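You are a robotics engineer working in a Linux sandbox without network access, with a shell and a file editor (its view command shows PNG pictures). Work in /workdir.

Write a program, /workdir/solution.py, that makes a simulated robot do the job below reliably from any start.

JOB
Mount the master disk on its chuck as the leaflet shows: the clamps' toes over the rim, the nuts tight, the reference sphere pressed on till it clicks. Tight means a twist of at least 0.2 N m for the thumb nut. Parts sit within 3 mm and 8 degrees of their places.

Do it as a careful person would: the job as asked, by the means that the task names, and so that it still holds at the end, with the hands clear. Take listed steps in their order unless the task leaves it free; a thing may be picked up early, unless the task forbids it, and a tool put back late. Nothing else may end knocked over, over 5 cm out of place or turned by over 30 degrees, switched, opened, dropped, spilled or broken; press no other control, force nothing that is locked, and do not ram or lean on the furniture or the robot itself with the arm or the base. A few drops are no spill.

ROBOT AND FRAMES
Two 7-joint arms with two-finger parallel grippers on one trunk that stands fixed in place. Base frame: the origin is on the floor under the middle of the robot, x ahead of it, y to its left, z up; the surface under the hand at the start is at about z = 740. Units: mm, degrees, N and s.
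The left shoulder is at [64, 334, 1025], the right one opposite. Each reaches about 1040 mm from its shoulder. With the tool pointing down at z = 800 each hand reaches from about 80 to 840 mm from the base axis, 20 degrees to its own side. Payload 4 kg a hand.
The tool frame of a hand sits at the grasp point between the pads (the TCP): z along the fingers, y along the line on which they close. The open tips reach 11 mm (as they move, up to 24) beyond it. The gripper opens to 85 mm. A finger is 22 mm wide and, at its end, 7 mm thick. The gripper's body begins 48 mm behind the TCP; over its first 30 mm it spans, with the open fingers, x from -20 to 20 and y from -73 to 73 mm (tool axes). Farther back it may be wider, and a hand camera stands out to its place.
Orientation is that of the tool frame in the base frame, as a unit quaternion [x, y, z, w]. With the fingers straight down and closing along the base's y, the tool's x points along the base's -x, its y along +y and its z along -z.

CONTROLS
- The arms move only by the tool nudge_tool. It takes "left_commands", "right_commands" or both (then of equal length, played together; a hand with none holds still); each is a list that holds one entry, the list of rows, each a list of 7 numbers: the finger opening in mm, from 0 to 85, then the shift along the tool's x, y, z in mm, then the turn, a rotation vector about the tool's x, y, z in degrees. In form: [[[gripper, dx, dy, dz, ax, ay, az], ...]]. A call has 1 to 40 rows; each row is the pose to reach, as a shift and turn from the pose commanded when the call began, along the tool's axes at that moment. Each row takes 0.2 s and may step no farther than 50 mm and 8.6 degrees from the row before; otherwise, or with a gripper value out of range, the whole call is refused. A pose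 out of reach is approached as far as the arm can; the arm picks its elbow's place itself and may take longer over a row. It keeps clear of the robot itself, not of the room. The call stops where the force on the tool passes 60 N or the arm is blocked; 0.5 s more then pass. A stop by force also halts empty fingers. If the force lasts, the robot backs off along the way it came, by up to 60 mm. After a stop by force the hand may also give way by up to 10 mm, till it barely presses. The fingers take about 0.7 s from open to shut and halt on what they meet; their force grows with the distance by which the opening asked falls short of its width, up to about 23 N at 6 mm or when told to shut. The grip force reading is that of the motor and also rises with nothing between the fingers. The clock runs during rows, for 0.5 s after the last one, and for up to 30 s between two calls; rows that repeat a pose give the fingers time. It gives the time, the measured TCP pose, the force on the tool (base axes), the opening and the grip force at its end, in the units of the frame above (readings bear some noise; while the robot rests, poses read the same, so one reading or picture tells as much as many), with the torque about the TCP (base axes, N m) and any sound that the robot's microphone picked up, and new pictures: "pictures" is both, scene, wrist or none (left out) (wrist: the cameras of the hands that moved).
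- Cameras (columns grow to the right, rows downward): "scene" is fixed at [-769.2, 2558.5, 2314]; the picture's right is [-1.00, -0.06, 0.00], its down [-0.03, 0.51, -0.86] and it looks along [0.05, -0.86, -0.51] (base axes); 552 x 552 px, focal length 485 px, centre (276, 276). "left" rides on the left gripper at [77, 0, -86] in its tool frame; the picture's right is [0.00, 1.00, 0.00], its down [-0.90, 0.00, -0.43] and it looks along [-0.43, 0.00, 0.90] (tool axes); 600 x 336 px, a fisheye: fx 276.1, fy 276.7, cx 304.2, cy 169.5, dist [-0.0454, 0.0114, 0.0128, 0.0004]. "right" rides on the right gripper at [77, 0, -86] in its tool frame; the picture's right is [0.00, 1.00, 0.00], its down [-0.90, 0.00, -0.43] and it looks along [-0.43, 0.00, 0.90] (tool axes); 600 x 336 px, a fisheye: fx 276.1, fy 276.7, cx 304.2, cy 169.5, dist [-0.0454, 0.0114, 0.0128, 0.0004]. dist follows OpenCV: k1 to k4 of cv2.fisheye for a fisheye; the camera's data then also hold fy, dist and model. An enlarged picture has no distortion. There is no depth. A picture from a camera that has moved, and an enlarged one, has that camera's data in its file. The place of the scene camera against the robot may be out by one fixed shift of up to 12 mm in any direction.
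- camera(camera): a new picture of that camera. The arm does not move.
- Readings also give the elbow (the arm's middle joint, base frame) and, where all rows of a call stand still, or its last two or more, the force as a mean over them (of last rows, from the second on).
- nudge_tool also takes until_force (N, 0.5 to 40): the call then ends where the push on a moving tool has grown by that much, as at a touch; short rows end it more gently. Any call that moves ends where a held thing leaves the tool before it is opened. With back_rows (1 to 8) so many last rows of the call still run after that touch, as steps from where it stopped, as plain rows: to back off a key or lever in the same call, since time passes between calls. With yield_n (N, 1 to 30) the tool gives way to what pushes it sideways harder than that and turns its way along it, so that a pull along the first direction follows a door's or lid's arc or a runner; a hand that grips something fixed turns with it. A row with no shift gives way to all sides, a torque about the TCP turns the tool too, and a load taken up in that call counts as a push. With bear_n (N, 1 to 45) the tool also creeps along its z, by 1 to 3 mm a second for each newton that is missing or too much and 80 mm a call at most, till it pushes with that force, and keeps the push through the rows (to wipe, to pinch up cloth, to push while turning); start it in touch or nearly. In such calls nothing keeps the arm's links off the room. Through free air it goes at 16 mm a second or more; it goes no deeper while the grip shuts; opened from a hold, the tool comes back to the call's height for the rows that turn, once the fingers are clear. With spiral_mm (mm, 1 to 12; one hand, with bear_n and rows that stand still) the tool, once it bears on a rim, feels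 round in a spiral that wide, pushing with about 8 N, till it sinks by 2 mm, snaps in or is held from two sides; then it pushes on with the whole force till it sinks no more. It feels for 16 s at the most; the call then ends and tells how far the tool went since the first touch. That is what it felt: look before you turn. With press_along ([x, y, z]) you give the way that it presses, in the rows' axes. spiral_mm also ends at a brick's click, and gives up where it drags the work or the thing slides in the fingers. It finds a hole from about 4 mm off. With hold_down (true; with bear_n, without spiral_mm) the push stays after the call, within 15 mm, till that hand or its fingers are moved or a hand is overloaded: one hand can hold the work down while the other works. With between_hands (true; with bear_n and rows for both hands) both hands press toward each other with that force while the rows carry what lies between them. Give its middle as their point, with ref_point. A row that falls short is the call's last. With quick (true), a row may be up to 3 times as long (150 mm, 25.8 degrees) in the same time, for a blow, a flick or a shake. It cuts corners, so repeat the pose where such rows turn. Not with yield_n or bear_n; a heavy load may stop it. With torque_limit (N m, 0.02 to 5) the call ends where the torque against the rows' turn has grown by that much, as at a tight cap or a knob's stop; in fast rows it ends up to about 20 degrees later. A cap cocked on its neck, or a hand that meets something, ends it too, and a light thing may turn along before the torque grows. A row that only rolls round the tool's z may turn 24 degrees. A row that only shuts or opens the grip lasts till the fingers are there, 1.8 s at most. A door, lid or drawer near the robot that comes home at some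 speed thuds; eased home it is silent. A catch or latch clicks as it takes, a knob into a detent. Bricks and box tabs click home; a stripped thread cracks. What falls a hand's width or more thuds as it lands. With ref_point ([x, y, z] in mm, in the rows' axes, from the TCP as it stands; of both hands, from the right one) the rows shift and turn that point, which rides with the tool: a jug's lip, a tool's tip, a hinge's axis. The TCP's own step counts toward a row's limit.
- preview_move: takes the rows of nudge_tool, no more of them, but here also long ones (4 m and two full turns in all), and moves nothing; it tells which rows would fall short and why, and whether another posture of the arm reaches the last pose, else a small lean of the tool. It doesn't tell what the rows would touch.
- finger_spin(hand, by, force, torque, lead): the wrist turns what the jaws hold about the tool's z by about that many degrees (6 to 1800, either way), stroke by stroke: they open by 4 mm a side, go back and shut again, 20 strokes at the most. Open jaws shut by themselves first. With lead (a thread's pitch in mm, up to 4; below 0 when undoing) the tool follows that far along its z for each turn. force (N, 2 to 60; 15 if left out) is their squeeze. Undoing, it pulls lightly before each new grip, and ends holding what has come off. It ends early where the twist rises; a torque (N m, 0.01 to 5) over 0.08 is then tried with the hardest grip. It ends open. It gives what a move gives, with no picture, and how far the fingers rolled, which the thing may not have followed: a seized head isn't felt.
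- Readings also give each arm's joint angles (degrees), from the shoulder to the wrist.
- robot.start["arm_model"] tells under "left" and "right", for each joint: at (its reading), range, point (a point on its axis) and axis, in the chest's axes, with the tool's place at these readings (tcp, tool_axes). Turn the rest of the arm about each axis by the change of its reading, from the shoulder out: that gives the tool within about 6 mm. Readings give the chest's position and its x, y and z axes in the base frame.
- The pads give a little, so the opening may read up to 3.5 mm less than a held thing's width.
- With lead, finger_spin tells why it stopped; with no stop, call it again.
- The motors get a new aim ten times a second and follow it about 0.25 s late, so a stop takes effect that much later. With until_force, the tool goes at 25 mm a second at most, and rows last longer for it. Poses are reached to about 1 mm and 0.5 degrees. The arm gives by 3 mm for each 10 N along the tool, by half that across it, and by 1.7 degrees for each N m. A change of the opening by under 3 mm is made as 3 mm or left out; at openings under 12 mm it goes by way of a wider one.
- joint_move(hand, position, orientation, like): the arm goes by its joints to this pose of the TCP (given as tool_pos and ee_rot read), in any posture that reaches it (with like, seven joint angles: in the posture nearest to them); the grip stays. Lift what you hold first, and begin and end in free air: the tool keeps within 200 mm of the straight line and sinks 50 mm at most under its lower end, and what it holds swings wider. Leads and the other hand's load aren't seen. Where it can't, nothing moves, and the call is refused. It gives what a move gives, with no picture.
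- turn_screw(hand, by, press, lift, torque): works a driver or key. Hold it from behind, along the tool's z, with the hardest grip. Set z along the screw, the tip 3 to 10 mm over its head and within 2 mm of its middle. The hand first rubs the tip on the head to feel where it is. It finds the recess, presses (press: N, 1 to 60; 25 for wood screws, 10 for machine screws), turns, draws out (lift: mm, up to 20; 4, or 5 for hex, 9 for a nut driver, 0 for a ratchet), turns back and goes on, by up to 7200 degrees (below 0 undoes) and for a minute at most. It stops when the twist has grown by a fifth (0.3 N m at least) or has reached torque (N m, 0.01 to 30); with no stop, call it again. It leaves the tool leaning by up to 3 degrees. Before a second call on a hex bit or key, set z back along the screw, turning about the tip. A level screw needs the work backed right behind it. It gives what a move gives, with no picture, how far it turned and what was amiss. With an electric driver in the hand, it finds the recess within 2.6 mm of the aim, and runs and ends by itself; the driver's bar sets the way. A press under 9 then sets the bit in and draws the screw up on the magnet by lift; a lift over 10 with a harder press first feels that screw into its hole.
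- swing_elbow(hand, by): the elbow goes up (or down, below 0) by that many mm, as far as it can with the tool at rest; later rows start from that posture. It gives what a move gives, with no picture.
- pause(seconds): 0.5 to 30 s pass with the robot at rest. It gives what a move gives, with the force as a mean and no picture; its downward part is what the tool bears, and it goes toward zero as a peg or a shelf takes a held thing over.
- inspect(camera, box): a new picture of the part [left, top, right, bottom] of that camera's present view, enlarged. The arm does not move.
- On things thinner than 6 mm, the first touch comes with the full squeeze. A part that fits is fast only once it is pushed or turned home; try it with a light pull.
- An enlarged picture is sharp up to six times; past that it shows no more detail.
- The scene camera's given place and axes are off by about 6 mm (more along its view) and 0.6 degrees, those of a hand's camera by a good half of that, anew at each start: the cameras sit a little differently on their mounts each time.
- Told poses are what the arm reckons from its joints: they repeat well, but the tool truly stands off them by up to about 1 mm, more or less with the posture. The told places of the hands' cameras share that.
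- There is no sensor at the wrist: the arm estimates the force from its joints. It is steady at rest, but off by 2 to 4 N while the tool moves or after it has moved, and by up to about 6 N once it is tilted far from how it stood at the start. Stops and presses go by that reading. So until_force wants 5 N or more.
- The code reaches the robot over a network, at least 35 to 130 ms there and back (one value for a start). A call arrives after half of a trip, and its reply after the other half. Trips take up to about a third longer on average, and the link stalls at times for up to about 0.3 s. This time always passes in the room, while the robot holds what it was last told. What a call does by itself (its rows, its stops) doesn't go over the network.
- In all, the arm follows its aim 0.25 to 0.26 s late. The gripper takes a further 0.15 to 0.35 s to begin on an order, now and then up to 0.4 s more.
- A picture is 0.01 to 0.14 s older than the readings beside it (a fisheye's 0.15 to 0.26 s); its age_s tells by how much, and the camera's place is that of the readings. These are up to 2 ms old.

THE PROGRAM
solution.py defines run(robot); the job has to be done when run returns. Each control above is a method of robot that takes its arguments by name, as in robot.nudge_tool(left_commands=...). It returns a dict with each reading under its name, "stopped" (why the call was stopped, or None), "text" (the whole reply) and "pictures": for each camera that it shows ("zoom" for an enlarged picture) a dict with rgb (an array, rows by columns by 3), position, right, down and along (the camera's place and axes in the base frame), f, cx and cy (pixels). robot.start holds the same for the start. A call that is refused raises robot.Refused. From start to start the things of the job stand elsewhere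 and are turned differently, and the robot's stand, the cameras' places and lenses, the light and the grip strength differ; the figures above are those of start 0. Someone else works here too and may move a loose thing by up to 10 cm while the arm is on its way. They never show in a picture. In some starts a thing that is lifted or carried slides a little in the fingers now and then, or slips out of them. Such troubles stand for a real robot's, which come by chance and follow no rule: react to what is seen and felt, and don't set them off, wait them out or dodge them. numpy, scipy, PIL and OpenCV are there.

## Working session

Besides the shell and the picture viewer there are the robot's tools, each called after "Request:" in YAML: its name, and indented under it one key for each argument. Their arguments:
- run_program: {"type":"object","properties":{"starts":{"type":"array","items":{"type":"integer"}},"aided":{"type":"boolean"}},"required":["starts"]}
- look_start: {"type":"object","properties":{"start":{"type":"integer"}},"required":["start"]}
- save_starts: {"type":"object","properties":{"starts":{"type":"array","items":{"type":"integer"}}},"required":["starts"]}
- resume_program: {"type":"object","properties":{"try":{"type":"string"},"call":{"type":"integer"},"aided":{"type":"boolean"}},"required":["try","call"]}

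Start 0 reads:
clock: 0.0
left_tool_pos: [376.3, -1.4, 1028.8]
left_ee_rot: [-0.001, 1.0, -0.001, 0.0]
left_force: [0.0, 0.0, 0.0]
left_ft_torque: [0.0, 0.0, 0.0]
left_finger_gap: 85.2
left_grip_force: 0.0
left_joint angles: [48.9, 21.3, 4.1, 83.2, -1.5, 75.5, 135.2]
left_elbow: [164.9, 217.9, 1417.1]
right_tool_pos: [433.0, -537.1, 1090.9]
right_ee_rot: [0.0, 1.0, 0.0, 0.0]
right_force: [0.0, 0.0, 0.0]
right_ft_torque: [0.0, 0.0, 0.0]
right_finger_gap: 85.2
right_grip_force: 0.0
right_joint angles: [-7.7, 16.4, 30.1, 80.5, -8.2, 85.3, -142.6]
right_elbow: [179.9, -352.0, 1428.0]
chest position: [0.1, 0.1, 1024.8]
chest axes: [[1.0, 0.0004, 0.0], [-0.0004, 1.0, 0.0], [0.0, 0.0, 1.0]]
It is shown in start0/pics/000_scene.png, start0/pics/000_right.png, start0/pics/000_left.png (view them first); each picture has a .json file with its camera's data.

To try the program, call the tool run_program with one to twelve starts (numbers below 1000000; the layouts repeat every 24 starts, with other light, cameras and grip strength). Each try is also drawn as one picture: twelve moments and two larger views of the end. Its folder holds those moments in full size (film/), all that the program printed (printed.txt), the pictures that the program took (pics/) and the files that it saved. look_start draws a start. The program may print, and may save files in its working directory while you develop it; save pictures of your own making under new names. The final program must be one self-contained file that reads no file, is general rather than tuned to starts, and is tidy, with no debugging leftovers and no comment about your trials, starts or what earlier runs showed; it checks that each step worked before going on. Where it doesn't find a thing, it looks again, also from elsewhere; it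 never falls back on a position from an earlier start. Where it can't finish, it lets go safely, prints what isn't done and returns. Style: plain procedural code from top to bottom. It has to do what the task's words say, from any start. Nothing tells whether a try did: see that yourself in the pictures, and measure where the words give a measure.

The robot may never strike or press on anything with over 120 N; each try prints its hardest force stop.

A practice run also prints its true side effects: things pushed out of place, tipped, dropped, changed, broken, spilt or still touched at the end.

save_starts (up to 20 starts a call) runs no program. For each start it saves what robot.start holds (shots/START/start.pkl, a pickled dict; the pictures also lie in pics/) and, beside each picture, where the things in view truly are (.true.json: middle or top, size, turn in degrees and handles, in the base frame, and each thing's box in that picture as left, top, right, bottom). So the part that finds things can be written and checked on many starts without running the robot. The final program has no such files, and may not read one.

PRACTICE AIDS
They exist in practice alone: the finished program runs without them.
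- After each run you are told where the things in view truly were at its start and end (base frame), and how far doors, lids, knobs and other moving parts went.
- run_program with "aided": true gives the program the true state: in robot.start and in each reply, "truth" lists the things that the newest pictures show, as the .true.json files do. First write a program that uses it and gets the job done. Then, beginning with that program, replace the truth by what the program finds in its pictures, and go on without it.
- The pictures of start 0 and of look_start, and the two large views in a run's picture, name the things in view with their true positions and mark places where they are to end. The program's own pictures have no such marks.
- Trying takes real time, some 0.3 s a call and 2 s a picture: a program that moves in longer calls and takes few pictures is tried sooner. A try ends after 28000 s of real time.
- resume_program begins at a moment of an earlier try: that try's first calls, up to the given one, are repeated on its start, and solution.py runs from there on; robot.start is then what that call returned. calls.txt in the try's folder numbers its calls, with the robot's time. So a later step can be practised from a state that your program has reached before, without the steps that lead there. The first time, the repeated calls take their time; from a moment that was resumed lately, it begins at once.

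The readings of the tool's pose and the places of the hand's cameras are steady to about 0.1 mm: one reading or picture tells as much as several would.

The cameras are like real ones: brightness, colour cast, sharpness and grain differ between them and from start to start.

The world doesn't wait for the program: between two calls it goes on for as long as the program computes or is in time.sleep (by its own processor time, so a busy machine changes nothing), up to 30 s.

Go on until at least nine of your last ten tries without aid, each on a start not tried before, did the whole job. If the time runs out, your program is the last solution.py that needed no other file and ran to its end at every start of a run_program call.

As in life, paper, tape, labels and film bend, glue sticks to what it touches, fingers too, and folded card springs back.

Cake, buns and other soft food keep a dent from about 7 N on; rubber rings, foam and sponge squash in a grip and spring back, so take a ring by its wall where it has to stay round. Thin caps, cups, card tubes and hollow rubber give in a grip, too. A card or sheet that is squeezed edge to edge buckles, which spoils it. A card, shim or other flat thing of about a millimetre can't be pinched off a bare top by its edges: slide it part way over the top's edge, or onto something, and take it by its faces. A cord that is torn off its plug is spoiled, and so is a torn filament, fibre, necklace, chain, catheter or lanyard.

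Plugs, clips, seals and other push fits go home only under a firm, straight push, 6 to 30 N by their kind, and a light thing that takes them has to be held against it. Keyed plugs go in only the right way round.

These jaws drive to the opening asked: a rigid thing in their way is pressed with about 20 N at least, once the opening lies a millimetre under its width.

```bash
cd /workdir; ls -laR . | head -50; cat start0/pics/*.json
```

```text
.:
total 16
drwxr-xr-x  4 agent agent 4096 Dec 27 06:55 .
drwxr-xr-x 22 root  root  4096 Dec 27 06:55 ..
drwxr-xr-x  2 agent agent 4096 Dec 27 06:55 pics
drwxr-xr-x  3 agent agent 4096 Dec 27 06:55 start0

./pics:
total 8
drwxr-xr-x 2 agent agent 4096 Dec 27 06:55 .
drwxr-xr-x 4 agent agent 4096 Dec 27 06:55 ..

./start0:
total 12
drwxr-xr-x 3 agent agent 4096 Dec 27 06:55 .
drwxr-xr-x 4 agent agent 4096 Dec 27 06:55 ..
drwxr-xr-x 2 agent agent 4096 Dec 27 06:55 pics

./start0/pics:
total 916
drwxr-xr-x 2 agent agent   4096 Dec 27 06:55 .
drwxr-xr-x 3 agent agent   4096 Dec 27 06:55 ..
-rw-r--r-- 1 agent agent    270 Jan  1  1970 000_left.json
-rw-r--r-- 1 agent agent 228337 Jan  1  1970 000_left.png
-rw-r--r-- 1 agent agent    271 Jan  1  1970 000_right.json
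-rw-r--r-- 1 agent agent 295670 Jan  1  1970 000_right.png
-rw-r--r-- 1 agent agent    199 Jan  1  1970 000_scene.json
-rw-r--r-- 1 agent agent 388610 Jan  1  1970 000_scene.png
{"position": [300.1, -1.6, 1115.2], "right": [-0.0017, 1.0, -0.0027], "down": [0.9032, 0.0027, 0.4292], "along": [0.4292, -0.0017, -0.9032], "f": 276.1, "cx": 304.2, "cy": 169.5, "fy": 276.7, "dist": [-0.0454, 0.0114, 0.0128, 0.0004], "model": "fisheye", "age_s": 0.192}{"position": [356.0, -537.9, 1176.1], "right": [0.0001, 1.0, -0.0013], "down": [0.9038, 0.0005, 0.4282], "along": [0.4282, -0.0012, -0.9038], "f": 276.1, "cx": 304.2, "cy": 169.5, "fy": 276.7, "dist": [-0.0454, 0.0114, 0.0128, 0.0004], "model": "fisheye", "age_s": 0.214}{"position": [-769.2, 2558.5, 2314.0], "right": [-0.9981, -0.0621, 0.0], "down": [-0.0317, 0.5104, -0.8594], "along": [0.0533, -0.8577, -0.5114], "f": 484.8, "cx": 276.0, "cy": 276.0, "age_s": 0.032}
```

View /workdir/start0/pics/000_scene.png

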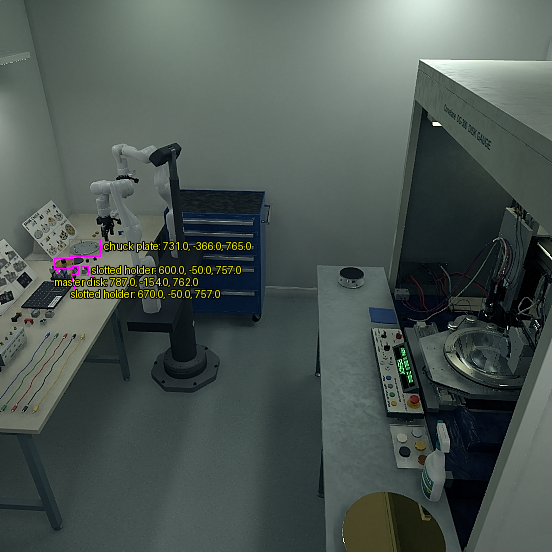

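View /workdir/start0/pics/000_left.png

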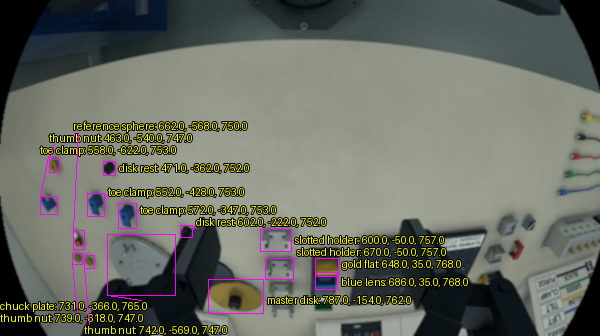

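View /workdir/start0/pics/000_right.png

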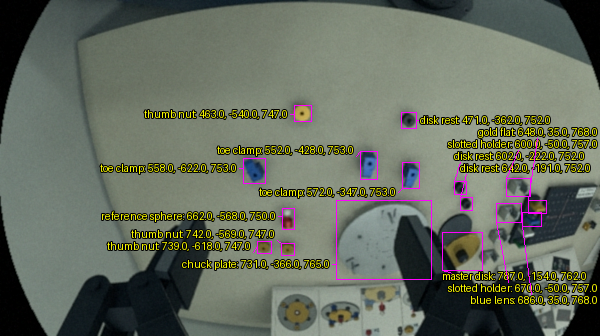

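Request:
save_starts:
  starts: [0,1,2,3,4,5,6,7,8,9,10,11]

```text
shots/0: start.pkl, pics/000_scene.true.json, pics/000_right.true.json, pics/000_left.true.json
shots/1: start.pkl, pics/000_scene.true.json, pics/000_right.true.json, pics/000_left.true.json
shots/2: start.pkl, pics/000_scene.true.json, pics/000_right.true.json, pics/000_left.true.json
shots/3: start.pkl, pics/000_scene.true.json, pics/000_right.true.json, pics/000_left.true.json
shots/4: start.pkl, pics/000_scene.true.json, pics/000_right.true.json, pics/000_left.true.json
shots/5: start.pkl, pics/000_scene.true.json, pics/000_right.true.json, pics/000_left.true.json
shots/6: start.pkl, pics/000_scene.true.json, pics/000_right.true.json, pics/000_left.true.json
shots/7: start.pkl, pics/000_scene.true.json, pics/000_right.true.json, pics/000_left.true.json
shots/8: start.pkl, pics/000_scene.true.json, pics/000_right.true.json, pics/000_left.true.json
shots/9: start.pkl, pics/000_scene.true.json, pics/000_right.true.json, pics/000_left.true.json
shots/10: start.pkl, pics/000_scene.true.json, pics/000_right.true.json, pics/000_left.true.json
shots/11: start.pkl, pics/000_scene.true.json, pics/000_right.true.json, pics/000_left.true.json
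```

Request:
look_start:
  start: 1

```text
clock: 0.0
left_tool_pos: [376.3, -3.4, 990.6]
left_ee_rot: [-0.001, 1.0, -0.001, 0.001]
left_force: [0.0, 0.0, 0.0]
left_ft_torque: [0.0, 0.0, 0.0]
left_finger_gap: 85.3
left_grip_force: 0.1
left_joint angles: [52.0, 23.0, 8.2, 88.0, -3.5, 69.1, 136.8]
left_elbow: [166.0, 203.1, 1412.1]
right_tool_pos: [460.9, -594.7, 1038.8]
right_ee_rot: [0.0, 1.0, -0.001, 0.0]
right_force: [0.0, 0.0, 0.0]
right_ft_torque: [0.0, 0.0, 0.0]
right_finger_gap: 85.3
right_grip_force: 0.1
right_joint angles: [-14.4, 25.4, 30.5, 77.9, -12.7, 80.0, -135.4]
right_elbow: [235.9, -382.1, 1403.9]
chest position: [0.2, 0.1, 1024.7]
chest axes: [[1.0, 0.0, 0.0], [0.0, 1.0, 0.0], [0.0, 0.0, 1.0]]
pictures: runs/002_start1/pics/000_scene.png, runs/002_start1/pics/000_right.png, runs/002_start1/pics/000_left.png
```

```bash
cd /workdir; cat shots/0/pics/000_right.true.json; echo; python3 -c "
import pickle
s=pickle.load(open('shots/0/start.pkl','rb'))
for k,v in s.items():
    if k=='pictures':
        for c,p in v.items(): print(c,{a:(b if a!='rgb' else b.shape) for a,b in p.items()})
    else: print(k,repr(v))
"; nproc; free -g; python3 --version; pip list 2>/dev/null
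```

```text
{"time_s": 0.0, "things": [{"name": "chuck plate", "centre": [731.0, -366.0, 765.0], "size": [200.0, 200.0, 50.0], "yaw": 96.0, "tilt": 0, "foot_top_z": [740.0, 790.0], "box": [336, 200, 431, 279]}, {"name": "disk rest", "centre": [471.0, -362.0, 752.0], "size": [22.0, 22.0, 24.0], "yaw": 180.0, "tilt": 0, "foot_top_z": [740.0, 764.0], "box": [401, 112, 416, 128]}, {"name": "disk rest", "centre": [642.0, -191.0, 752.0], "size": [22.0, 22.0, 24.0], "yaw": -172.0, "tilt": 0, "foot_top_z": [740.0, 764.0], "box": [460, 197, 472, 210]}, {"name": "disk rest", "centre": [602.0, -222.0, 752.0], "size": [22.0, 22.0, 24.0], "yaw": -175.0, "tilt": 0, "foot_top_z": [740.0, 764.0], "box": [454, 181, 466, 194]}, {"name": "master disk", "centre": [787.0, -154.0, 762.0], "size": [120.0, 119.0, 35.0], "yaw": -88.0, "tilt": 5, "foot_top_z": [738.0, 787.0], "box": [442, 232, 482, 270]}, {"name": "toe clamp", "centre": [552.0, -428.0, 753.0], "size": [39.0, 20.0, 27.0], "yaw": 175.0, "tilt": 0, "foot_top_z": [740.0, 767.0], "box": [360, 151, 377, 179]}, {"name": "toe clamp", "centre": [572.0, -347.0, 753.0], "size": [39.0, 20.0, 27.0], "yaw": 171.0, "tilt": 0, "foot_top_z": [740.0, 767.0], "box": [402, 162, 419, 188]}, {"name": "toe clamp", "centre": [558.0, -622.0, 753.0], "size": [39.0, 20.0, 27.0], "yaw": 25.0, "tilt": 0, "foot_top_z": [740.0, 767.0], "box": [243, 158, 265, 183]}, {"name": "thumb nut", "centre": [739.0, -618.0, 747.0], "size": [26.0, 26.0, 15.0], "yaw": -13.0, "tilt": 0, "foot_top_z": [740.0, 755.0], "box": [257, 241, 271, 253]}, {"name": "thumb nut", "centre": [463.0, -540.0, 747.0], "size": [26.0, 26.0, 15.0], "yaw": 152.0, "tilt": 0, "foot_top_z": [740.0, 755.0], "box": [294, 105, 311, 121]}, {"name": "thumb nut", "centre": [742.0, -569.0, 747.0], "size":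 [26.0, 26.0, 15.0], "yaw": 70.0, "tilt": 0, "foot_top_z": [740.0, 755.0], "box": [281, 243, 294, 255]}, {"name": "reference sphere", "centre": [662.0, -568.0, 750.0], "size": [22.0, 22.0, 38.0], "yaw": -178.0, "tilt": 100, "foot_top_z": [736.0, 764.0], "box": [282, 208, 294, 229]}, {"name": "slotted holder", "centre": [600.0, -50.0, 757.0], "size": [48.0, 22.0, 34.0], "yaw": -90.0, "tilt": 0, "foot_top_z": [740.0, 774.0], "box": [506, 178, 530, 196]}, {"name": "gold flat", "centre": [648.0, 35.0, 768.0], "size": [36.0, 8.0, 46.0], "yaw": -90.0, "tilt": 0, "foot_top_z": [745.0, 791.0], "box": [528, 200, 546, 213]}, {"name": "slotted holder", "centre": [670.0, -50.0, 757.0], "size": [48.0, 22.0, 34.0], "yaw": -90.0, "tilt": 0, "foot_top_z": [740.0, 774.0], "box": [496, 203, 521, 222]}, {"name": "blue lens", "centre": [686.0, 35.0, 768.0], "size": [36.0, 8.0, 46.0], "yaw": -90.0, "tilt": 0, "foot_top_z": [745.0, 791.0], "box": [522, 212, 541, 226]}]}
stopped None
text 'clock: 0.0\nleft_tool_pos: [376.3, -1.4, 1028.8]\nleft_ee_rot: [-0.001, 1.0, -0.001, 0.0]\nleft_force: [0.0, 0.0, 0.0]\nleft_ft_torque: [0.0, 0.0, 0.0]\nleft_finger_gap: 85.2\nleft_grip_force: 0.0\nleft_joint angles: [48.9, 21.3, 4.1, 83.2, -1.5, 75.5, 135.2]\nleft_elbow: [164.9, 217.9, 1417.1]\nright_tool_pos: [433.0, -537.1, 1090.9]\nright_ee_rot: [0.0, 1.0, 0.0, 0.0]\nright_force: [0.0, 0.0, 0.0]\nright_ft_torque: [0.0, 0.0, 0.0]\nright_finger_gap: 85.2\nright_grip_force: 0.0\nright_joint angles: [-7.7, 16.4, 30.1, 80.5, -8.2, 85.3, -142.6]\nright_elbow: [179.9, -352.0, 1428.0]\nchest position: [0.1, 0.1, 1024.8]\nchest axes: [[1.0, 0.0004, 0.0], [-0.0004, 1.0, 0.0], [0.0, 0.0, 1.0]]'
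clock 0.0
left_tool_pos [376.3, -1.4, 1028.8]
left_ee_rot [-0.001, 1.0, -0.001, 0.0]
left_force [0.0, 0.0, 0.0]
left_ft_torque [0.0, 0.0, 0.0]
left_finger_gap 85.2
left_grip_force 0.0
left_joint angles [48.9, 21.3, 4.1, 83.2, -1.5, 75.5, 135.2]
left_elbow [164.9, 217.9, 1417.1]
right_tool_pos [433.0, -537.1, 1090.9]
right_ee_rot [0.0, 1.0, 0.0, 0.0]
right_force [0.0, 0.0, 0.0]
right_ft_torque [0.0, 0.0, 0.0]
right_finger_gap 85.2
right_grip_force 0.0
right_joint angles [-7.7, 16.4, 30.1, 80.5, -8.2, 85.3, -142.6]
right_elbow [179.9, -352.0, 1428.0]
chest position [0.1, 0.1, 1024.8]
chest axes [[1.0, 0.0004, 0.0], [-0.0004, 1.0, 0.0], [0.0, 0.0, 1.0]]
scene {'position': array([-769.2, 2558.5, 2314. ]), 'right': array([-0.9981, -0.0621,  0.    ]), 'down': array([-0.0317,  0.5104, -0.8594]), 'along': array([ 0.0533, -0.8577, -0.5114]), 'f': 484.8, 'cx': 276.0, 'cy': 276.0, 'age_s': 0.032, 'rgb': (552, 552, 3)}
right {'position': array([ 356. , -537.9, 1176.1]), 'right': array([ 1.0e-04,  1.0e+00, -1.3e-03]), 'down': array([9.038e-01, 5.000e-04, 4.282e-01]), 'along': array([ 0.4282, -0.0012, -0.9038]), 'f': 276.1, 'cx': 304.2, 'cy': 169.5, 'fy': 276.7, 'dist': array([-0.0454,  0.0114,  0.0128,  0.0004]), 'model': 'fisheye', 'age_s': 0.214, 'rgb': (336, 600, 3)}
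left {'position': array([ 300.1,   -1.6, 1115.2]), 'right': array([-0.0017,  1.    , -0.0027]), 'down': array([0.9032, 0.0027, 0.4292]), 'along': array([ 0.4292, -0.0017, -0.9032]), 'f': 276.1, 'cx': 304.2, 'cy': 169.5, 'fy': 276.7, 'dist': array([-0.0454,  0.0114,  0.0128,  0.0004]), 'model': 'fisheye', 'age_s': 0.192, 'rgb': (336, 600, 3)}
arm_model {'left': {'at': [48.93, 21.28, 4.06, 83.16, -1.55, 75.53, 135.17], 'range': [[-175.0, 175.0], [-126.0, 126.0], [-175.0, 175.0], [2.0, 145.0], [-175.0, 175.0], [-117.0, 117.0], [-175.0, 175.0]], 'point': [[60.0, 330.0, -128.4], [64.1, 333.5, 0.0], [119.0, 280.2, 196.0], [164.7, 218.1, 391.9], [303.5, 71.5, 340.0], [376.3, -0.9, 313.6], [376.3, -1.3, 146.2]], 'axis': [[0.0, 0.0, -1.0], [0.7539, 0.657, 0.0], [0.2385, -0.2736, 0.9318], [0.7086, 0.7052, 0.0257], [0.6878, -0.682, -0.2485], [0.7041, 0.7102, -0.0004], [0.0008, -0.0013, -1.0]], 'slides': [False, False, False, False, False, False, False], 'tcp': [376.4, -1.5, 4.1], 'tool_axes': [[-1.0, -0.0014, -0.0008], [-0.0014, 1.0, -0.0013], [0.0008, -0.0013, -1.0]]}, 'right': {'at': [-7.7, 16.42, 30.07, 80.49, -8.17, 85.27, -142.59], 'range': [[-175.0, 175.0], [-126.0, 126.0], [-175.0, 175.0], [2.0, 145.0], [-175.0, 175.0], [-117.0, 117.0], [-175.0, 175.0]], 'point': [[60.0, -330.0, -128.4], [59.3, -335.3, 0.0], [117.3, -349.6, 201.8], [180.0, -352.5, 402.7], [348.8, -473.7, 384.6], [432.7, -537.7, 375.8], [432.8, -537.5, 208.3]], 'axis': [[0.0, 0.0, 1.0], [0.1339, 0.991, 0.0], [-0.2801, 0.0378, -0.9592], [0.5922, 0.7933, -0.1416], [-0.7915, 0.6056, 0.0827], [0.6077, 0.7942, 0.0], [0.0001, -0.0002, 1.0]], 'slides': [False, False, False, False, False, False, False], 'tcp': [432.8, -537.5, 66.3], 'tool_axes': [[-1.0, 0.0002, 0.0001], [0.0002, 1.0, 0.0002], [-0.0001, 0.0002, -1.0]]}}
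2
               total        used        free      shared  buff/cache   available
Mem:               3           0           3           0           0           3
Swap:              0           0           0
Python 3.13.15
```

View /workdir/runs/002_start1/pics/000_right.png

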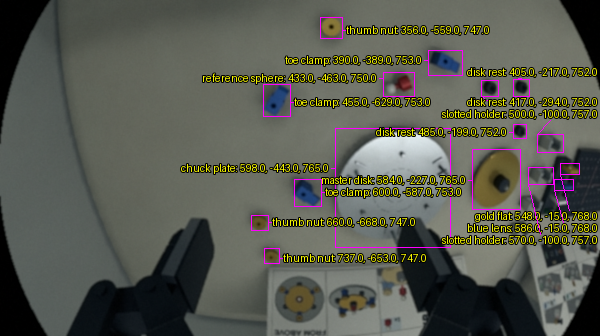

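Request:
save_starts:
  starts: [12,13,14,15,16,17,18,19,20,21,22,23]

```text
shots/12: start.pkl, pics/000_scene.true.json, pics/000_right.true.json, pics/000_left.true.json
shots/13: start.pkl, pics/000_scene.true.json, pics/000_right.true.json, pics/000_left.true.json
shots/14: start.pkl, pics/000_scene.true.json, pics/000_right.true.json, pics/000_left.true.json
shots/15: start.pkl, pics/000_scene.true.json, pics/000_right.true.json, pics/000_left.true.json
shots/16: start.pkl, pics/000_scene.true.json, pics/000_right.true.json, pics/000_left.true.json
shots/17: start.pkl, pics/000_scene.true.json, pics/000_right.true.json, pics/000_left.true.json
shots/18: start.pkl, pics/000_scene.true.json, pics/000_right.true.json, pics/000_left.true.json
shots/19: start.pkl, pics/000_scene.true.json, pics/000_right.true.json, pics/000_left.true.json
shots/20: start.pkl, pics/000_scene.true.json, pics/000_right.true.json, pics/000_left.true.json
shots/21: start.pkl, pics/000_scene.true.json, pics/000_right.true.json, pics/000_left.true.json
shots/22: start.pkl, pics/000_scene.true.json, pics/000_right.true.json, pics/000_left.true.json
shots/23: start.pkl, pics/000_scene.true.json, pics/000_right.true.json, pics/000_left.true.json
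```

```bash
cd /workdir; cat > summ.py <<'E'
import json,pickle,glob,os
for s in range(24):
    if not os.path.exists(f'shots/{s}/start.pkl'): continue
    st=pickle.load(open(f'shots/{s}/start.pkl','rb'))
    print('==',s,'L',st['left_tool_pos'],'R',st['right_tool_pos'],st['right_ee_rot'],st['chest position'])
    seen={}
    for c in ('right','left','scene'):
        for t in json.load(open(f'shots/{s}/pics/000_{c}.true.json'))['things']:
            seen[(t['name'],tuple(t['centre']))]=t
    for k in sorted(seen):
        t=seen[k]
        if t['name'] in('slotted holder','gold flat','blue lens'): continue
        print('   ',t['name'],t['centre'],t['size'],t['yaw'],t['tilt'],t['foot_top_z'])
E
python3 summ.py | head -220
```

```text
== 0 L [376.3, -1.4, 1028.8] R [433.0, -537.1, 1090.9] [0.0, 1.0, 0.0, 0.0] [0.1, 0.1, 1024.8]
    chuck plate [731.0, -366.0, 765.0] [200.0, 200.0, 50.0] 96.0 0 [740.0, 790.0]
    disk rest [471.0, -362.0, 752.0] [22.0, 22.0, 24.0] 180.0 0 [740.0, 764.0]
    disk rest [602.0, -222.0, 752.0] [22.0, 22.0, 24.0] -175.0 0 [740.0, 764.0]
    disk rest [642.0, -191.0, 752.0] [22.0, 22.0, 24.0] -172.0 0 [740.0, 764.0]
    master disk [787.0, -154.0, 762.0] [120.0, 119.0, 35.0] -88.0 5 [738.0, 787.0]
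    reference sphere [662.0, -568.0, 750.0] [22.0, 22.0, 38.0] -178.0 100 [736.0, 764.0]
    thumb nut [463.0, -540.0, 747.0] [26.0, 26.0, 15.0] 152.0 0 [740.0, 755.0]
    thumb nut [739.0, -618.0, 747.0] [26.0, 26.0, 15.0] -13.0 0 [740.0, 755.0]
    thumb nut [742.0, -569.0, 747.0] [26.0, 26.0, 15.0] 70.0 0 [740.0, 755.0]
    toe clamp [552.0, -428.0, 753.0] [39.0, 20.0, 27.0] 175.0 0 [740.0, 767.0]
    toe clamp [558.0, -622.0, 753.0] [39.0, 20.0, 27.0] 25.0 0 [740.0, 767.0]
    toe clamp [572.0, -347.0, 753.0] [39.0, 20.0, 27.0] 171.0 0 [740.0, 767.0]
== 1 L [376.3, -3.4, 990.6] R [460.9, -594.7, 1038.8] [0.0, 1.0, -0.001, 0.0] [0.2, 0.1, 1024.7]
    chuck plate [598.0, -443.0, 765.0] [200.0, 200.0, 50.0] -87.0 0 [740.0, 790.0]
    disk rest [405.0, -217.0, 752.0] [22.0, 22.0, 24.0] -95.0 0 [740.0, 764.0]
    disk rest [417.0, -294.0, 752.0] [22.0, 22.0, 24.0] 115.0 0 [740.0, 764.0]
    disk rest [485.0, -199.0, 752.0] [22.0, 22.0, 24.0] -75.0 0 [740.0, 764.0]
    master disk [584.0, -227.0, 765.0] [120.0, 119.0, 35.0] 85.0 0 [748.0, 783.0]
    reference sphere [433.0, -463.0, 750.0] [22.0, 22.0, 38.0] -63.0 100 [736.0, 764.0]
    thumb nut [356.0, -559.0, 747.0] [26.0, 26.0, 15.0] 107.0 0 [740.0, 755.0]
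    thumb nut [660.0, -668.0, 747.0] [26.0, 26.0, 15.0] -15.0 0 [740.0, 755.0]
    thumb nut [737.0, -653.0, 747.0] [26.0, 26.0, 15.0] 74.0 0 [740.0, 755.0]
    toe clamp [390.0, -389.0, 753.0] [39.0, 20.0, 27.0] -106.0 0 [740.0, 767.0]
    toe clamp [455.0, -629.0, 753.0] [39.0, 20.0, 27.0] -32.0 0 [740.0, 767.0]
    toe clamp [600.0, -587.0, 753.0] [39.0, 20.0, 27.0] -127.0 0 [740.0, 767.0]
== 2 L [451.5, -85.4, 1057.2] R [438.5, -611.6, 1018.1] [0.0, 1.0, -0.001, 0.0] [-0.0, -0.1, 1024.9]
    chuck plate [659.0, -351.0, 765.0] [200.0, 200.0, 50.0] -90.0 0 [740.0, 790.0]
    disk rest [435.0, -223.0, 752.0] [22.0, 22.0, 24.0] -111.0 0 [740.0, 764.0]
    disk rest [493.0, -394.0, 752.0] [22.0, 22.0, 24.0] -116.0 0 [740.0, 764.0]
    disk rest [539.0, -187.0, 752.0] [22.0, 22.0, 24.0] 163.0 0 [740.0, 764.0]
    master disk [736.0, -156.0, 763.0] [120.0, 119.0, 35.0] 169.0 5 [738.0, 787.0]
    reference sphere [456.0, -450.0, 750.0] [22.0, 22.0, 38.0] 151.0 100 [736.0, 764.0]
    thumb nut [485.0, -686.0, 747.0] [26.0, 26.0, 15.0] -168.0 0 [740.0, 755.0]
    thumb nut [508.0, -525.0, 747.0] [26.0, 26.0, 15.0] 7.0 0 [740.0, 755.0]
    thumb nut [571.0, -552.0, 747.0] [26.0, 26.0, 15.0] 154.0 0 [740.0, 755.0]
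    toe clamp [431.0, -393.0, 753.0] [39.0, 20.0, 27.0] 140.0 0 [740.0, 767.0]
    toe clamp [583.0, -494.0, 753.0] [39.0, 20.0, 27.0] -77.0 0 [740.0, 767.0]
    toe clamp [843.0, -651.0, 753.0] [39.0, 20.0, 27.0] -29.0 0 [740.0, 767.0]
== 3 L [373.4, -45.3, 1059.6] R [456.1, -579.4, 1075.1] [0.001, 1.0, 0.0, 0.001] [-0.2, -0.0, 1024.5]
    chuck plate [601.0, -420.0, 765.0] [200.0, 200.0, 50.0] -83.0 0 [740.0, 790.0]
    disk rest [328.0, -304.0, 752.0] [22.0, 22.0, 24.0] 79.0 0 [740.0, 764.0]
    disk rest [406.0, -212.0, 752.0] [22.0, 22.0, 24.0] 179.0 0 [740.0, 764.0]
    disk rest [445.0, -403.0, 752.0] [22.0, 22.0, 24.0] -102.0 0 [740.0, 764.0]
    master disk [526.0, -218.0, 765.0] [120.0, 119.0, 35.0] -89.0 0 [748.0, 783.0]
    reference sphere [361.0, -537.0, 750.0] [22.0, 22.0, 38.0] -47.0 100 [736.0, 764.0]
    thumb nut [420.0, -467.0, 747.0] [26.0, 26.0, 15.0] -52.0 0 [740.0, 755.0]
    thumb nut [557.0, -609.0, 747.0] [26.0, 26.0, 15.0] -138.0 0 [740.0, 755.0]
    thumb nut [657.0, -598.0, 747.0] [26.0, 26.0, 15.0] -36.0 0 [740.0, 755.0]
    toe clamp [421.0, -570.0, 753.0] [39.0, 20.0, 27.0] -53.0 0 [740.0, 767.0]
    toe clamp [625.0, -645.0, 753.0] [39.0, 20.0, 27.0] 8.0 0 [740.0, 767.0]
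    toe clamp [743.0, -418.0, 753.0] [39.0, 20.0, 27.0] 104.0 0 [740.0, 767.0]
== 4 L [375.9, -6.5, 1037.3] R [504.9, -534.5, 1038.6] [0.0, 1.0, 0.0, 0.001] [-0.0, -0.0, 1024.8]
    chuck plate [674.0, -412.0, 765.0] [200.0, 200.0, 50.0] -82.0 0 [740.0, 790.0]
    disk rest [472.0, -257.0, 752.0] [22.0, 22.0, 24.0] -103.0 0 [740.0, 764.0]
    disk rest [518.0, -185.0, 752.0] [22.0, 22.0, 24.0] 46.0 0 [740.0, 764.0]
    disk rest [570.0, -238.0, 752.0] [22.0, 22.0, 24.0] 94.0 0 [740.0, 764.0]
    master disk [715.0, -175.0, 765.0] [120.0, 119.0, 35.0] 176.0 8 [740.0, 791.0]
    reference sphere [407.0, -488.0, 750.0] [22.0, 22.0, 38.0] 121.0 100 [736.0, 764.0]
    thumb nut [409.0, -603.0, 747.0] [26.0, 26.0, 15.0] -43.0 0 [740.0, 755.0]
    thumb nut [549.0, -614.0, 747.0] [26.0, 26.0, 15.0] -124.0 0 [740.0, 755.0]
    thumb nut [661.0, -676.0, 747.0] [26.0, 26.0, 15.0] -75.0 0 [740.0, 755.0]
    toe clamp [445.0, -366.0, 753.0] [39.0, 20.0, 27.0] 157.0 0 [740.0, 767.0]
    toe clamp [526.0, -281.0, 753.0] [39.0, 20.0, 27.0] -76.0 0 [740.0, 767.0]
    toe clamp [689.0, -603.0, 753.0] [39.0, 20.0, 27.0] 144.0 0 [740.0, 767.0]
== 5 L [375.9, -19.7, 1031.5] R [418.1, -627.8, 1007.1] [0.0, 1.0, 0.0, 0.0] [0.1, 0.0, 1024.8]
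    chuck plate [617.0, -385.0, 765.0] [200.0, 200.0, 50.0] -82.0 0 [740.0, 790.0]
    disk rest [407.0, -296.0, 752.0] [22.0, 22.0, 24.0] -47.0 0 [740.0, 764.0]
    disk rest [416.0, -125.0, 752.0] [22.0, 22.0, 24.0] 132.0 0 [740.0, 764.0]
    disk rest [429.0, -220.0, 752.0] [22.0, 22.0, 24.0] -73.0 0 [740.0, 764.0]
    master disk [556.0, -187.0, 765.0] [120.0, 119.0, 35.0] 88.0 0 [748.0, 783.0]
    reference sphere [527.0, -638.0, 750.0] [22.0, 22.0, 38.0] -117.0 100 [736.0, 764.0]
    thumb nut [406.0, -549.0, 747.0] [26.0, 26.0, 15.0] -66.0 0 [740.0, 755.0]
    thumb nut [459.0, -453.0, 747.0] [26.0, 26.0, 15.0] -124.0 0 [740.0, 755.0]
    thumb nut [709.0, -575.0, 747.0] [26.0, 26.0, 15.0] 1.0 0 [740.0, 755.0]
    toe clamp [530.0, -571.0, 753.0] [39.0, 20.0, 27.0] -73.0 0 [740.0, 767.0]
    toe clamp [592.0, -572.0, 753.0] [39.0, 20.0, 27.0] 161.0 0 [740.0, 767.0]
    toe clamp [811.0, -653.0, 753.0] [39.0, 20.0, 27.0] -101.0 0 [740.0, 767.0]
== 6 L [375.9, -20.0, 1011.3] R [467.5, -589.6, 1020.5] [0.0, 1.0, 0.0, 0.0] [-0.1, 0.1, 1024.9]
    chuck plate [727.0, -364.0, 765.0] [200.0, 200.0, 50.0] -93.0 0 [740.0, 790.0]
    disk rest [563.0, -253.0, 752.0] [22.0, 22.0, 24.0] -99.0 0 [740.0, 764.0]
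    disk rest [586.0, -361.0, 752.0] [22.0, 22.0, 24.0] 70.0 0 [740.0, 764.0]
    disk rest [805.0, -198.0, 752.0] [22.0, 22.0, 24.0] -137.0 0 [740.0, 764.0]
    master disk [693.0, -161.0, 765.0] [120.0, 119.0, 35.0] -78.0 0 [748.0, 783.0]
    reference sphere [661.0, -555.0, 750.0] [22.0, 22.0, 38.0] -125.0 100 [736.0, 764.0]
    thumb nut [604.0, -528.0, 747.0] [26.0, 26.0, 15.0] 68.0 0 [740.0, 755.0]
    thumb nut [745.0, -735.0, 747.0] [26.0, 26.0, 15.0] 19.0 0 [740.0, 755.0]
    thumb nut [757.0, -517.0, 747.0] [26.0, 26.0, 15.0] 168.0 0 [740.0, 755.0]
    toe clamp [556.0, -413.0, 753.0] [39.0, 20.0, 27.0] -28.0 0 [740.0, 767.0]
    toe clamp [603.0, -611.0, 753.0] [39.0, 20.0, 27.0] 102.0 0 [740.0, 767.0]
    toe clamp [763.0, -635.0, 753.0] [39.0, 20.0, 27.0] -41.0 0 [740.0, 767.0]
== 7 L [533.1, -105.3, 996.0] R [385.1, -476.4, 982.6] [-0.001, 1.0, 0.0, 0.0] [-0.0, -0.0, 1024.8]
    chuck plate [643.0, -365.0, 765.0] [200.0, 200.0, 50.0] -97.0 0 [740.0, 790.0]
    disk rest [347.0, -337.0, 752.0] [22.0, 22.0, 24.0] 53.0 0 [740.0, 764.0]
    disk rest [438.0, -244.0, 752.0] [22.0, 22.0, 24.0] -51.0 0 [740.0, 764.0]
    disk rest [504.0, -154.0, 752.0] [22.0, 22.0, 24.0] 3.0 0 [740.0, 764.0]
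    master disk [669.0, -146.0, 763.0] [120.0, 119.0, 35.0] -90.0 5 [738.0, 788.0]
    reference sphere [564.0, -640.0, 750.0] [22.0, 22.0, 38.0] -178.0 100 [736.0, 764.0]
    thumb nut [382.0, -399.0, 747.0] [26.0, 26.0, 15.0] -49.0 0 [740.0, 755.0]
    thumb nut [522.0, -687.0, 747.0] [26.0, 26.0, 15.0] -143.0 0 [740.0, 755.0]
    thumb nut [675.0, -645.0, 747.0] [26.0, 26.0, 15.0] 80.0 0 [740.0, 755.0]
    toe clamp [466.0, -496.0, 753.0] [39.0, 20.0, 27.0] 48.0 0 [740.0, 767.0]
    toe clamp [492.0, -386.0, 753.0] [39.0, 20.0, 27.0] 85.0 0 [740.0, 767.0]
    toe clamp [569.0, -514.0, 753.0] [39.0, 20.0, 27.0] 138.0 0 [740.0, 767.0]
== 8 L [375.5, -25.1, 1011.5] R [392.3, -552.1, 1055.8] [0.0, 1.0, 0.0, 0.0] [0.0, 0.0, 1024.9]
    chuck plate [666.0, -357.0, 765.0] [200.0, 200.0, 50.0] -88.0 0 [740.0, 790.0]
    disk rest [451.0, -246.0, 752.0] [22.0, 22.0, 24.0] 100.0 0 [740.0, 764.0]
    disk rest [456.0, -348.0, 752.0] [22.0, 22.0, 24.0] -75.0 0 [740.0, 764.0]
    disk rest [509.0, -536.0, 752.0] [22.0, 22.0, 24.0] -60.0 0 [740.0, 764.0]
    master disk [672.0, -166.0, 765.0] [120.0, 119.0, 35.0] -5.0 0 [748.0, 783.0]
    reference sphere [695.0, -696.0, 750.0] [22.0, 22.0, 38.0] -132.0 100 [736.0, 764.0]
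    thumb nut [476.0, -642.0, 747.0] [26.0, 26.0, 15.0] -58.0 0 [740.0, 755.0]
    thumb nut [509.0, -414.0, 747.0] [26.0, 26.0, 15.0] 122.0 0 [740.0, 755.0]
    thumb nut [749.0, -604.0, 747.0] [26.0, 26.0, 15.0] 11.0 0 [740.0, 755.0]
    toe clamp [567.0, -568.0, 753.0] [39.0, 20.0, 27.0] -77.0 0 [740.0, 767.0]
    toe clamp [701.0, -509.0, 753.0] [39.0, 20.0, 27.0] 88.0 0 [740.0, 767.0]
    toe clamp [706.0, -558.0, 753.0] [39.0, 20.0, 27.0] -10.0 0 [740.0, 767.0]
== 9 L [541.2, -50.6, 1079.2] R [514.2, -549.5, 1000.3] [-0.001, 1.0, -0.001, 0.0] [-0.1, -0.0, 1025.0]
    chuck plate [655.0, -430.0, 765.0] [200.0, 200.0, 50.0] -90.0 0 [740.0, 790.0]
    disk rest [492.0, -267.0, 752.0] [22.0, 22.0, 24.0] -1.0 0 [740.0, 764.0]
    disk rest [505.0, -350.0, 752.0] [22.0, 22.0, 24.0] -61.0 0 [740.0, 764.0]
    disk rest [602.0, -197.0, 752.0] [22.0, 22.0, 24.0] 24.0 0 [740.0, 764.0]
    master disk [710.0, -240.0, 765.0] [120.0, 119.0, 35.0] 96.0 0 [748.0, 783.0]
    reference sphere [705.0, -563.0, 750.0] [22.0, 22.0, 38.0] 41.0 100 [736.0, 764.0]
    thumb nut [604.0, -796.0, 747.0] [26.0, 26.0, 15.0] 86.0 0 [740.0, 755.0]
    thumb nut [614.0, -749.0, 747.0] [26.0, 26.0, 15.0] 121.0 0 [740.0, 755.0]
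    thumb nut [767.0, -591.0, 747.0] [26.0, 26.0, 15.0] 17.0 0 [740.0, 755.0]
    toe clamp [380.0, -532.0, 753.0] [39.0, 20.0, 27.0] -126.0 0 [740.0, 767.0]
    toe clamp [601.0, -567.0, 753.0] [39.0, 20.0, 27.0] -150.0 0 [740.0, 767.0]
    toe clamp [659.0, -687.0, 753.0] [39.0, 20.0, 27.0] -118.0 0 [740.0, 767.0]
== 10 L [373.0, -49.3, 1020.3] R [362.0, -511.3, 1069.7] [-0.002, 1.0, -0.001, 0.0] [0.0, 0.0, 1024.8]
    chuck plate [611.0, -482.0, 765.0] [200.0, 200.0, 50.0] -93.0 0 [740.0, 790.0]
    disk rest [338.0, -218.0, 752.0] [22.0, 22.0, 24.0] -90.0 0 [740.0, 764.0]
    disk rest [391.0, -426.0, 752.0] [22.0, 22.0, 24.0] -62.0 0 [740.0, 764.0]
    disk rest [474.0, -425.0, 752.0] [22.0, 22.0, 24.0] -31.0 0 [740.0, 764.0]
    master disk [698.0, -257.0, 764.0] [120.0, 119.0, 35.0] 84.0 6 [738.0, 790.0]
    reference sphere [486.0, -700.0, 750.0] [22.0, 22.0, 38.0] 116.0 100 [736.0, 764.0]
    thumb nut [405.0, -635.0, 747.0] [26.0, 26.0, 15.0] 87.0 0 [740.0, 755.0]
    thumb nut [509.0, -341.0, 747.0] [26.0, 26.0, 15.0] 168.0 0 [740.0, 755.0]
    thumb nut [547.0, -726.0, 747.0] [26.0, 26.0, 15.0] -163.0 0 [740.0, 755.0]
    toe clamp [413.0, -744.0, 753.0] [39.0, 20.0, 27.0] 128.0 0 [740.0, 767.0]
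    toe clamp [467.0, -605.0, 753.0] [39.0, 20.0, 27.0] -113.0 0 [740.0, 767.0]
    toe clamp [622.0, -718.0, 753.0] [39.0, 20.0, 27.0] 69.0 0 [740.0, 767.0]
== 11 L [376.3, -9.2, 1086.7] R [424.7, -506.1, 1090.7] [0.0, 1.0, 0.0, 0.0] [0.1, 0.0, 1024.9]
    chuck plate [716.0, -411.0, 765.0] [200.0, 200.0, 50.0] -90.0 0 [740.0, 790.0]
    disk rest [458.0, -259.0, 752.0] [22.0, 22.0, 24.0] 167.0 0 [740.0, 764.0]
    disk rest [545.0, -116.0, 752.0] [22.0, 22.0, 24.0] 163.0 0 [740.0, 764.0]
    disk rest [573.0, -303.0, 752.0] [22.0, 22.0, 24.0] 169.0 0 [740.0, 764.0]
    master disk [652.0, -202.0, 765.0] [120.0, 119.0, 35.0] -174.0 0 [748.0, 783.0]
    reference sphere [861.0, -656.0, 750.0] [22.0, 22.0, 38.0] -167.0 100 [736.0, 764.0]
    thumb nut [515.0, -304.0, 747.0] [26.0, 26.0, 15.0] 171.0 0 [740.0, 755.0]
    thumb nut [528.0, -498.0, 747.0] [26.0, 26.0, 15.0] 110.0 0 [740.0, 755.0]
    thumb nut [811.0, -710.0, 747.0] [26.0, 26.0, 15.0] 4.0 0 [740.0, 755.0]
    toe clamp [540.0, -623.0, 753.0] [39.0, 20.0, 27.0] 94.0 0 [740.0, 767.0]
    toe clamp [668.0, -586.0, 753.0] [39.0, 20.0, 27.0] 168.0 0 [740.0, 767.0]
    toe clamp [770.0, -639.0, 753.0] [39.0, 20.0, 27.0] 170.0 0 [740.0, 767.0]
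== 12 L [376.6, -9.2, 1055.6] R [477.4, -546.1, 1021.6] [-0.001, 1.0, 0.0, 0.0] [-0.2, -0.1, 1024.9]
    chuck plate [597.0, -465.0, 765.0] [200.0, 200.0, 50.0] -1.0 0 [740.0, 790.0]
    disk rest [340.0, -382.0, 752.0] [22.0, 22.0, 24.0] -85.0 0 [740.0, 764.0]
    disk rest [419.0, -355.0, 752.0] [22.0, 22.0, 24.0] 70.0 0 [740.0, 764.0]
    disk rest [640.0, -157.0, 752.0] [22.0, 22.0, 24.0] -150.0 0 [740.0, 764.0]
    master disk [505.0, -206.0, 765.0] [120.0, 119.0, 35.0] 106.0 0 [748.0, 783.0]
    reference sphere [591.0, -621.0, 750.0] [22.0, 22.0, 38.0] -19.0 100 [736.0, 764.0]
    thumb nut [565.0, -693.0, 747.0] [26.0, 26.0, 15.0] -169.0 0 [740.0, 755.0]
    thumb nut [615.0, -706.0, 747.0] [26.0, 26.0, 15.0] 49.0 0 [740.0, 755.0]
    thumb nut [731.0, -455.0, 747.0] [26.0, 26.0, 15.0] 20.0 0 [740.0, 755.0]
    toe clamp [410.0, -658.0, 753.0] [39.0, 20.0, 27.0] -7.0 0 [740.0, 767.0]
    toe clamp [445.0, -440.0, 753.0] [39.0, 20.0, 27.0] -106.0 0 [740.0, 767.0]
    toe clamp [669.0, -646.0, 753.0] [39.0, 20.0, 27.0] 163.0 0 [740.0, 767.0]
== 13 L [375.5, -18.8, 1008.9] R [400.3, -581.3, 1082.9] [-0.001, 1.0, 0.0, 0.001] [0.0, 0.1, 1024.7]
    chuck plate [585.0, -384.0, 765.0] [200.0, 200.0, 50.0] -90.0 0 [740.0, 790.0]
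    disk rest [392.0, -235.0, 752.0] [22.0, 22.0, 24.0] 177.0 0 [740.0, 764.0]
    disk rest [403.0, -147.0, 752.0] [22.0, 22.0, 24.0] -103.0 0 [740.0, 764.0]
    disk rest [408.0, -451.0, 752.0] [22.0, 22.0, 24.0] 140.0 0 [740.0, 764.0]
    master disk [576.0, -202.0, 765.0] [120.0, 119.0, 35.0] 89.0 0 [748.0, 783.0]
    reference sphere [512.0, -529.0, 750.0] [22.0, 22.0, 38.0] -94.0 100 [736.0, 764.0]
    thumb nut [531.0, -591.0, 747.0] [26.0, 26.0, 15.0] 138.0 0 [740.0, 755.0]
    thumb nut [617.0, -544.0, 747.0] [26.0, 26.0, 15.0] 57.0 0 [740.0, 755.0]
    thumb nut [632.0, -693.0, 747.0] [26.0, 26.0, 15.0] 108.0 0 [740.0, 755.0]
    toe clamp [438.0, -617.0, 753.0] [39.0, 20.0, 27.0] -85.0 0 [740.0, 767.0]
    toe clamp [714.0, -558.0, 753.0] [39.0, 20.0, 27.0] -31.0 0 [740.0, 767.0]
    white screen [624.0, 35.0, 768.0] [36.0, 8.0, 46.0] -90.0 0 [745.0, 791.0]
== 14 L [542.0, -32.7, 1067.2] R [354.9, -498.4, 1032.9] [0.0, 1.0, 0.0, 0.001] [-0.0, -0.0, 1024.8]
    chuck plate [668.0, -444.0, 765.0] [200.0, 200.0, 50.0] -75.0 0 [740.0, 790.0]
    disk rest [442.0, -364.0, 752.0] [22.0, 22.0, 24.0] -68.0 0 [740.0, 764.0]
    disk rest [498.0, -152.0, 752.0] [22.0, 22.0, 24.0] 100.0 0 [740.0, 764.0]
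    disk rest [519.0, -238.0, 752.0] [22.0, 22.0, 24.0] 16.0 0 [740.0, 764.0]
    master disk [629.0, -222.0, 765.0] [120.0, 119.0, 35.0] 172.0 0 [748.0, 783.0]
    reference sphere [534.0, -683.0, 750.0] [22.0, 22.0, 38.0] 133.0 100 [736.0, 764.0]
    thumb nut [458.0, -675.0, 747.0] [26.0, 26.0, 15.0] -18.0 0 [740.0, 755.0]
    thumb nut [646.0, -789.0, 747.0] [26.0, 26.0, 15.0] -98.0 0 [740.0, 755.0]
    thumb nut [756.0, -717.0, 747.0] [26.0, 26.0, 15.0] -143.0 0 [740.0, 755.0]
    toe clamp [499.0, -602.0, 753.0] [39.0, 20.0, 27.0] -84.0 0 [740.0, 767.0]
    toe clamp [503.0, -356.0, 753.0] [39.0, 20.0, 27.0] 51.0 0 [740.0, 767.0]
    toe clamp [608.0, -643.0, 753.0] [39.0, 20.0, 27.0] 0.0 0 [740.0, 767.0]
    white screen [674.0, -15.0, 768.0] [36.0, 8.0, 46.0] -90.0 0 [745.0, 791.0]
== 15 L [373.6, -42.2, 1087.0] R [426.5, -459.3, 1090.8] [0.0, 1.0, 0.0, 0.0] [0.0, -0.2, 1024.8]
    chuck plate [617.0, -383.0, 765.0] [200.0, 200.0, 50.0] -79.0 0 [740.0, 790.0]
    disk rest [371.0, -348.0, 752.0] [22.0, 22.0, 24.0] -93.0 0 [740.0, 764.0]
    disk rest [450.0, -198.0, 752.0] [22.0, 22.0, 24.0] 122.0 0 [740.0, 764.0]
    disk rest [471.0, -260.0, 752.0] [22.0, 22.0, 24.0] 93.0 0 [740.0, 764.0]
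    master disk [588.0, -169.0, 765.0] [120.0, 119.0, 35.0] 73.0 0 [748.0, 783.0]
    reference sphere [358.0, -492.0, 750.0] [22.0, 22.0, 38.0] 13.0 100 [736.0, 764.0]
    thumb nut [344.0, -409.0, 747.0] [26.0, 26.0, 15.0] -98.0 0 [740.0, 755.0]
    thumb nut [446.0, -620.0, 747.0] [26.0, 26.0, 15.0] -164.0 0 [740.0, 755.0]
    thumb nut [549.0, -660.0, 747.0] [26.0, 26.0, 15.0] 52.0 0 [740.0, 755.0]
    toe clamp [398.0, -297.0, 753.0] [39.0, 20.0, 27.0] 136.0 0 [740.0, 767.0]
    toe clamp [601.0, -581.0, 753.0] [39.0, 20.0, 27.0] 81.0 0 [740.0, 767.0]
    toe clamp [703.0, -681.0, 753.0] [39.0, 20.0, 27.0] 115.0 0 [740.0, 767.0]
== 16 L [375.4, -24.5, 1015.1] R [505.8, -533.5, 991.8] [0.0, 1.0, 0.0, 0.0] [0.1, 0.1, 1024.9]
    chuck plate [736.0, -405.0, 765.0] [200.0, 200.0, 50.0] -178.0 0 [740.0, 790.0]
    disk rest [554.0, -344.0, 752.0] [22.0, 22.0, 24.0] -168.0 0 [740.0, 764.0]
    disk rest [557.0, -215.0, 752.0] [22.0, 22.0, 24.0] 88.0 0 [740.0, 764.0]
    disk rest [593.0, -257.0, 752.0] [22.0, 22.0, 24.0] 131.0 0 [740.0, 764.0]
    master disk [770.0, -212.0, 764.0] [120.0, 119.0, 35.0] -81.0 6 [738.0, 789.0]
    reference sphere [726.0, -709.0, 750.0] [22.0, 22.0, 38.0] -134.0 100 [736.0, 764.0]
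    thumb nut [490.0, -566.0, 747.0] [26.0, 26.0, 15.0] -34.0 0 [740.0, 755.0]
    thumb nut [520.0, -733.0, 747.0] [26.0, 26.0, 15.0] 174.0 0 [740.0, 755.0]
    thumb nut [615.0, -714.0, 747.0] [26.0, 26.0, 15.0] -58.0 0 [740.0, 755.0]
    toe clamp [522.0, -427.0, 753.0] [39.0, 20.0, 27.0] 63.0 0 [740.0, 767.0]Exception ignored on flushing sys.stdout:
BrokenPipeError: [Errno 32] Broken pipe
```

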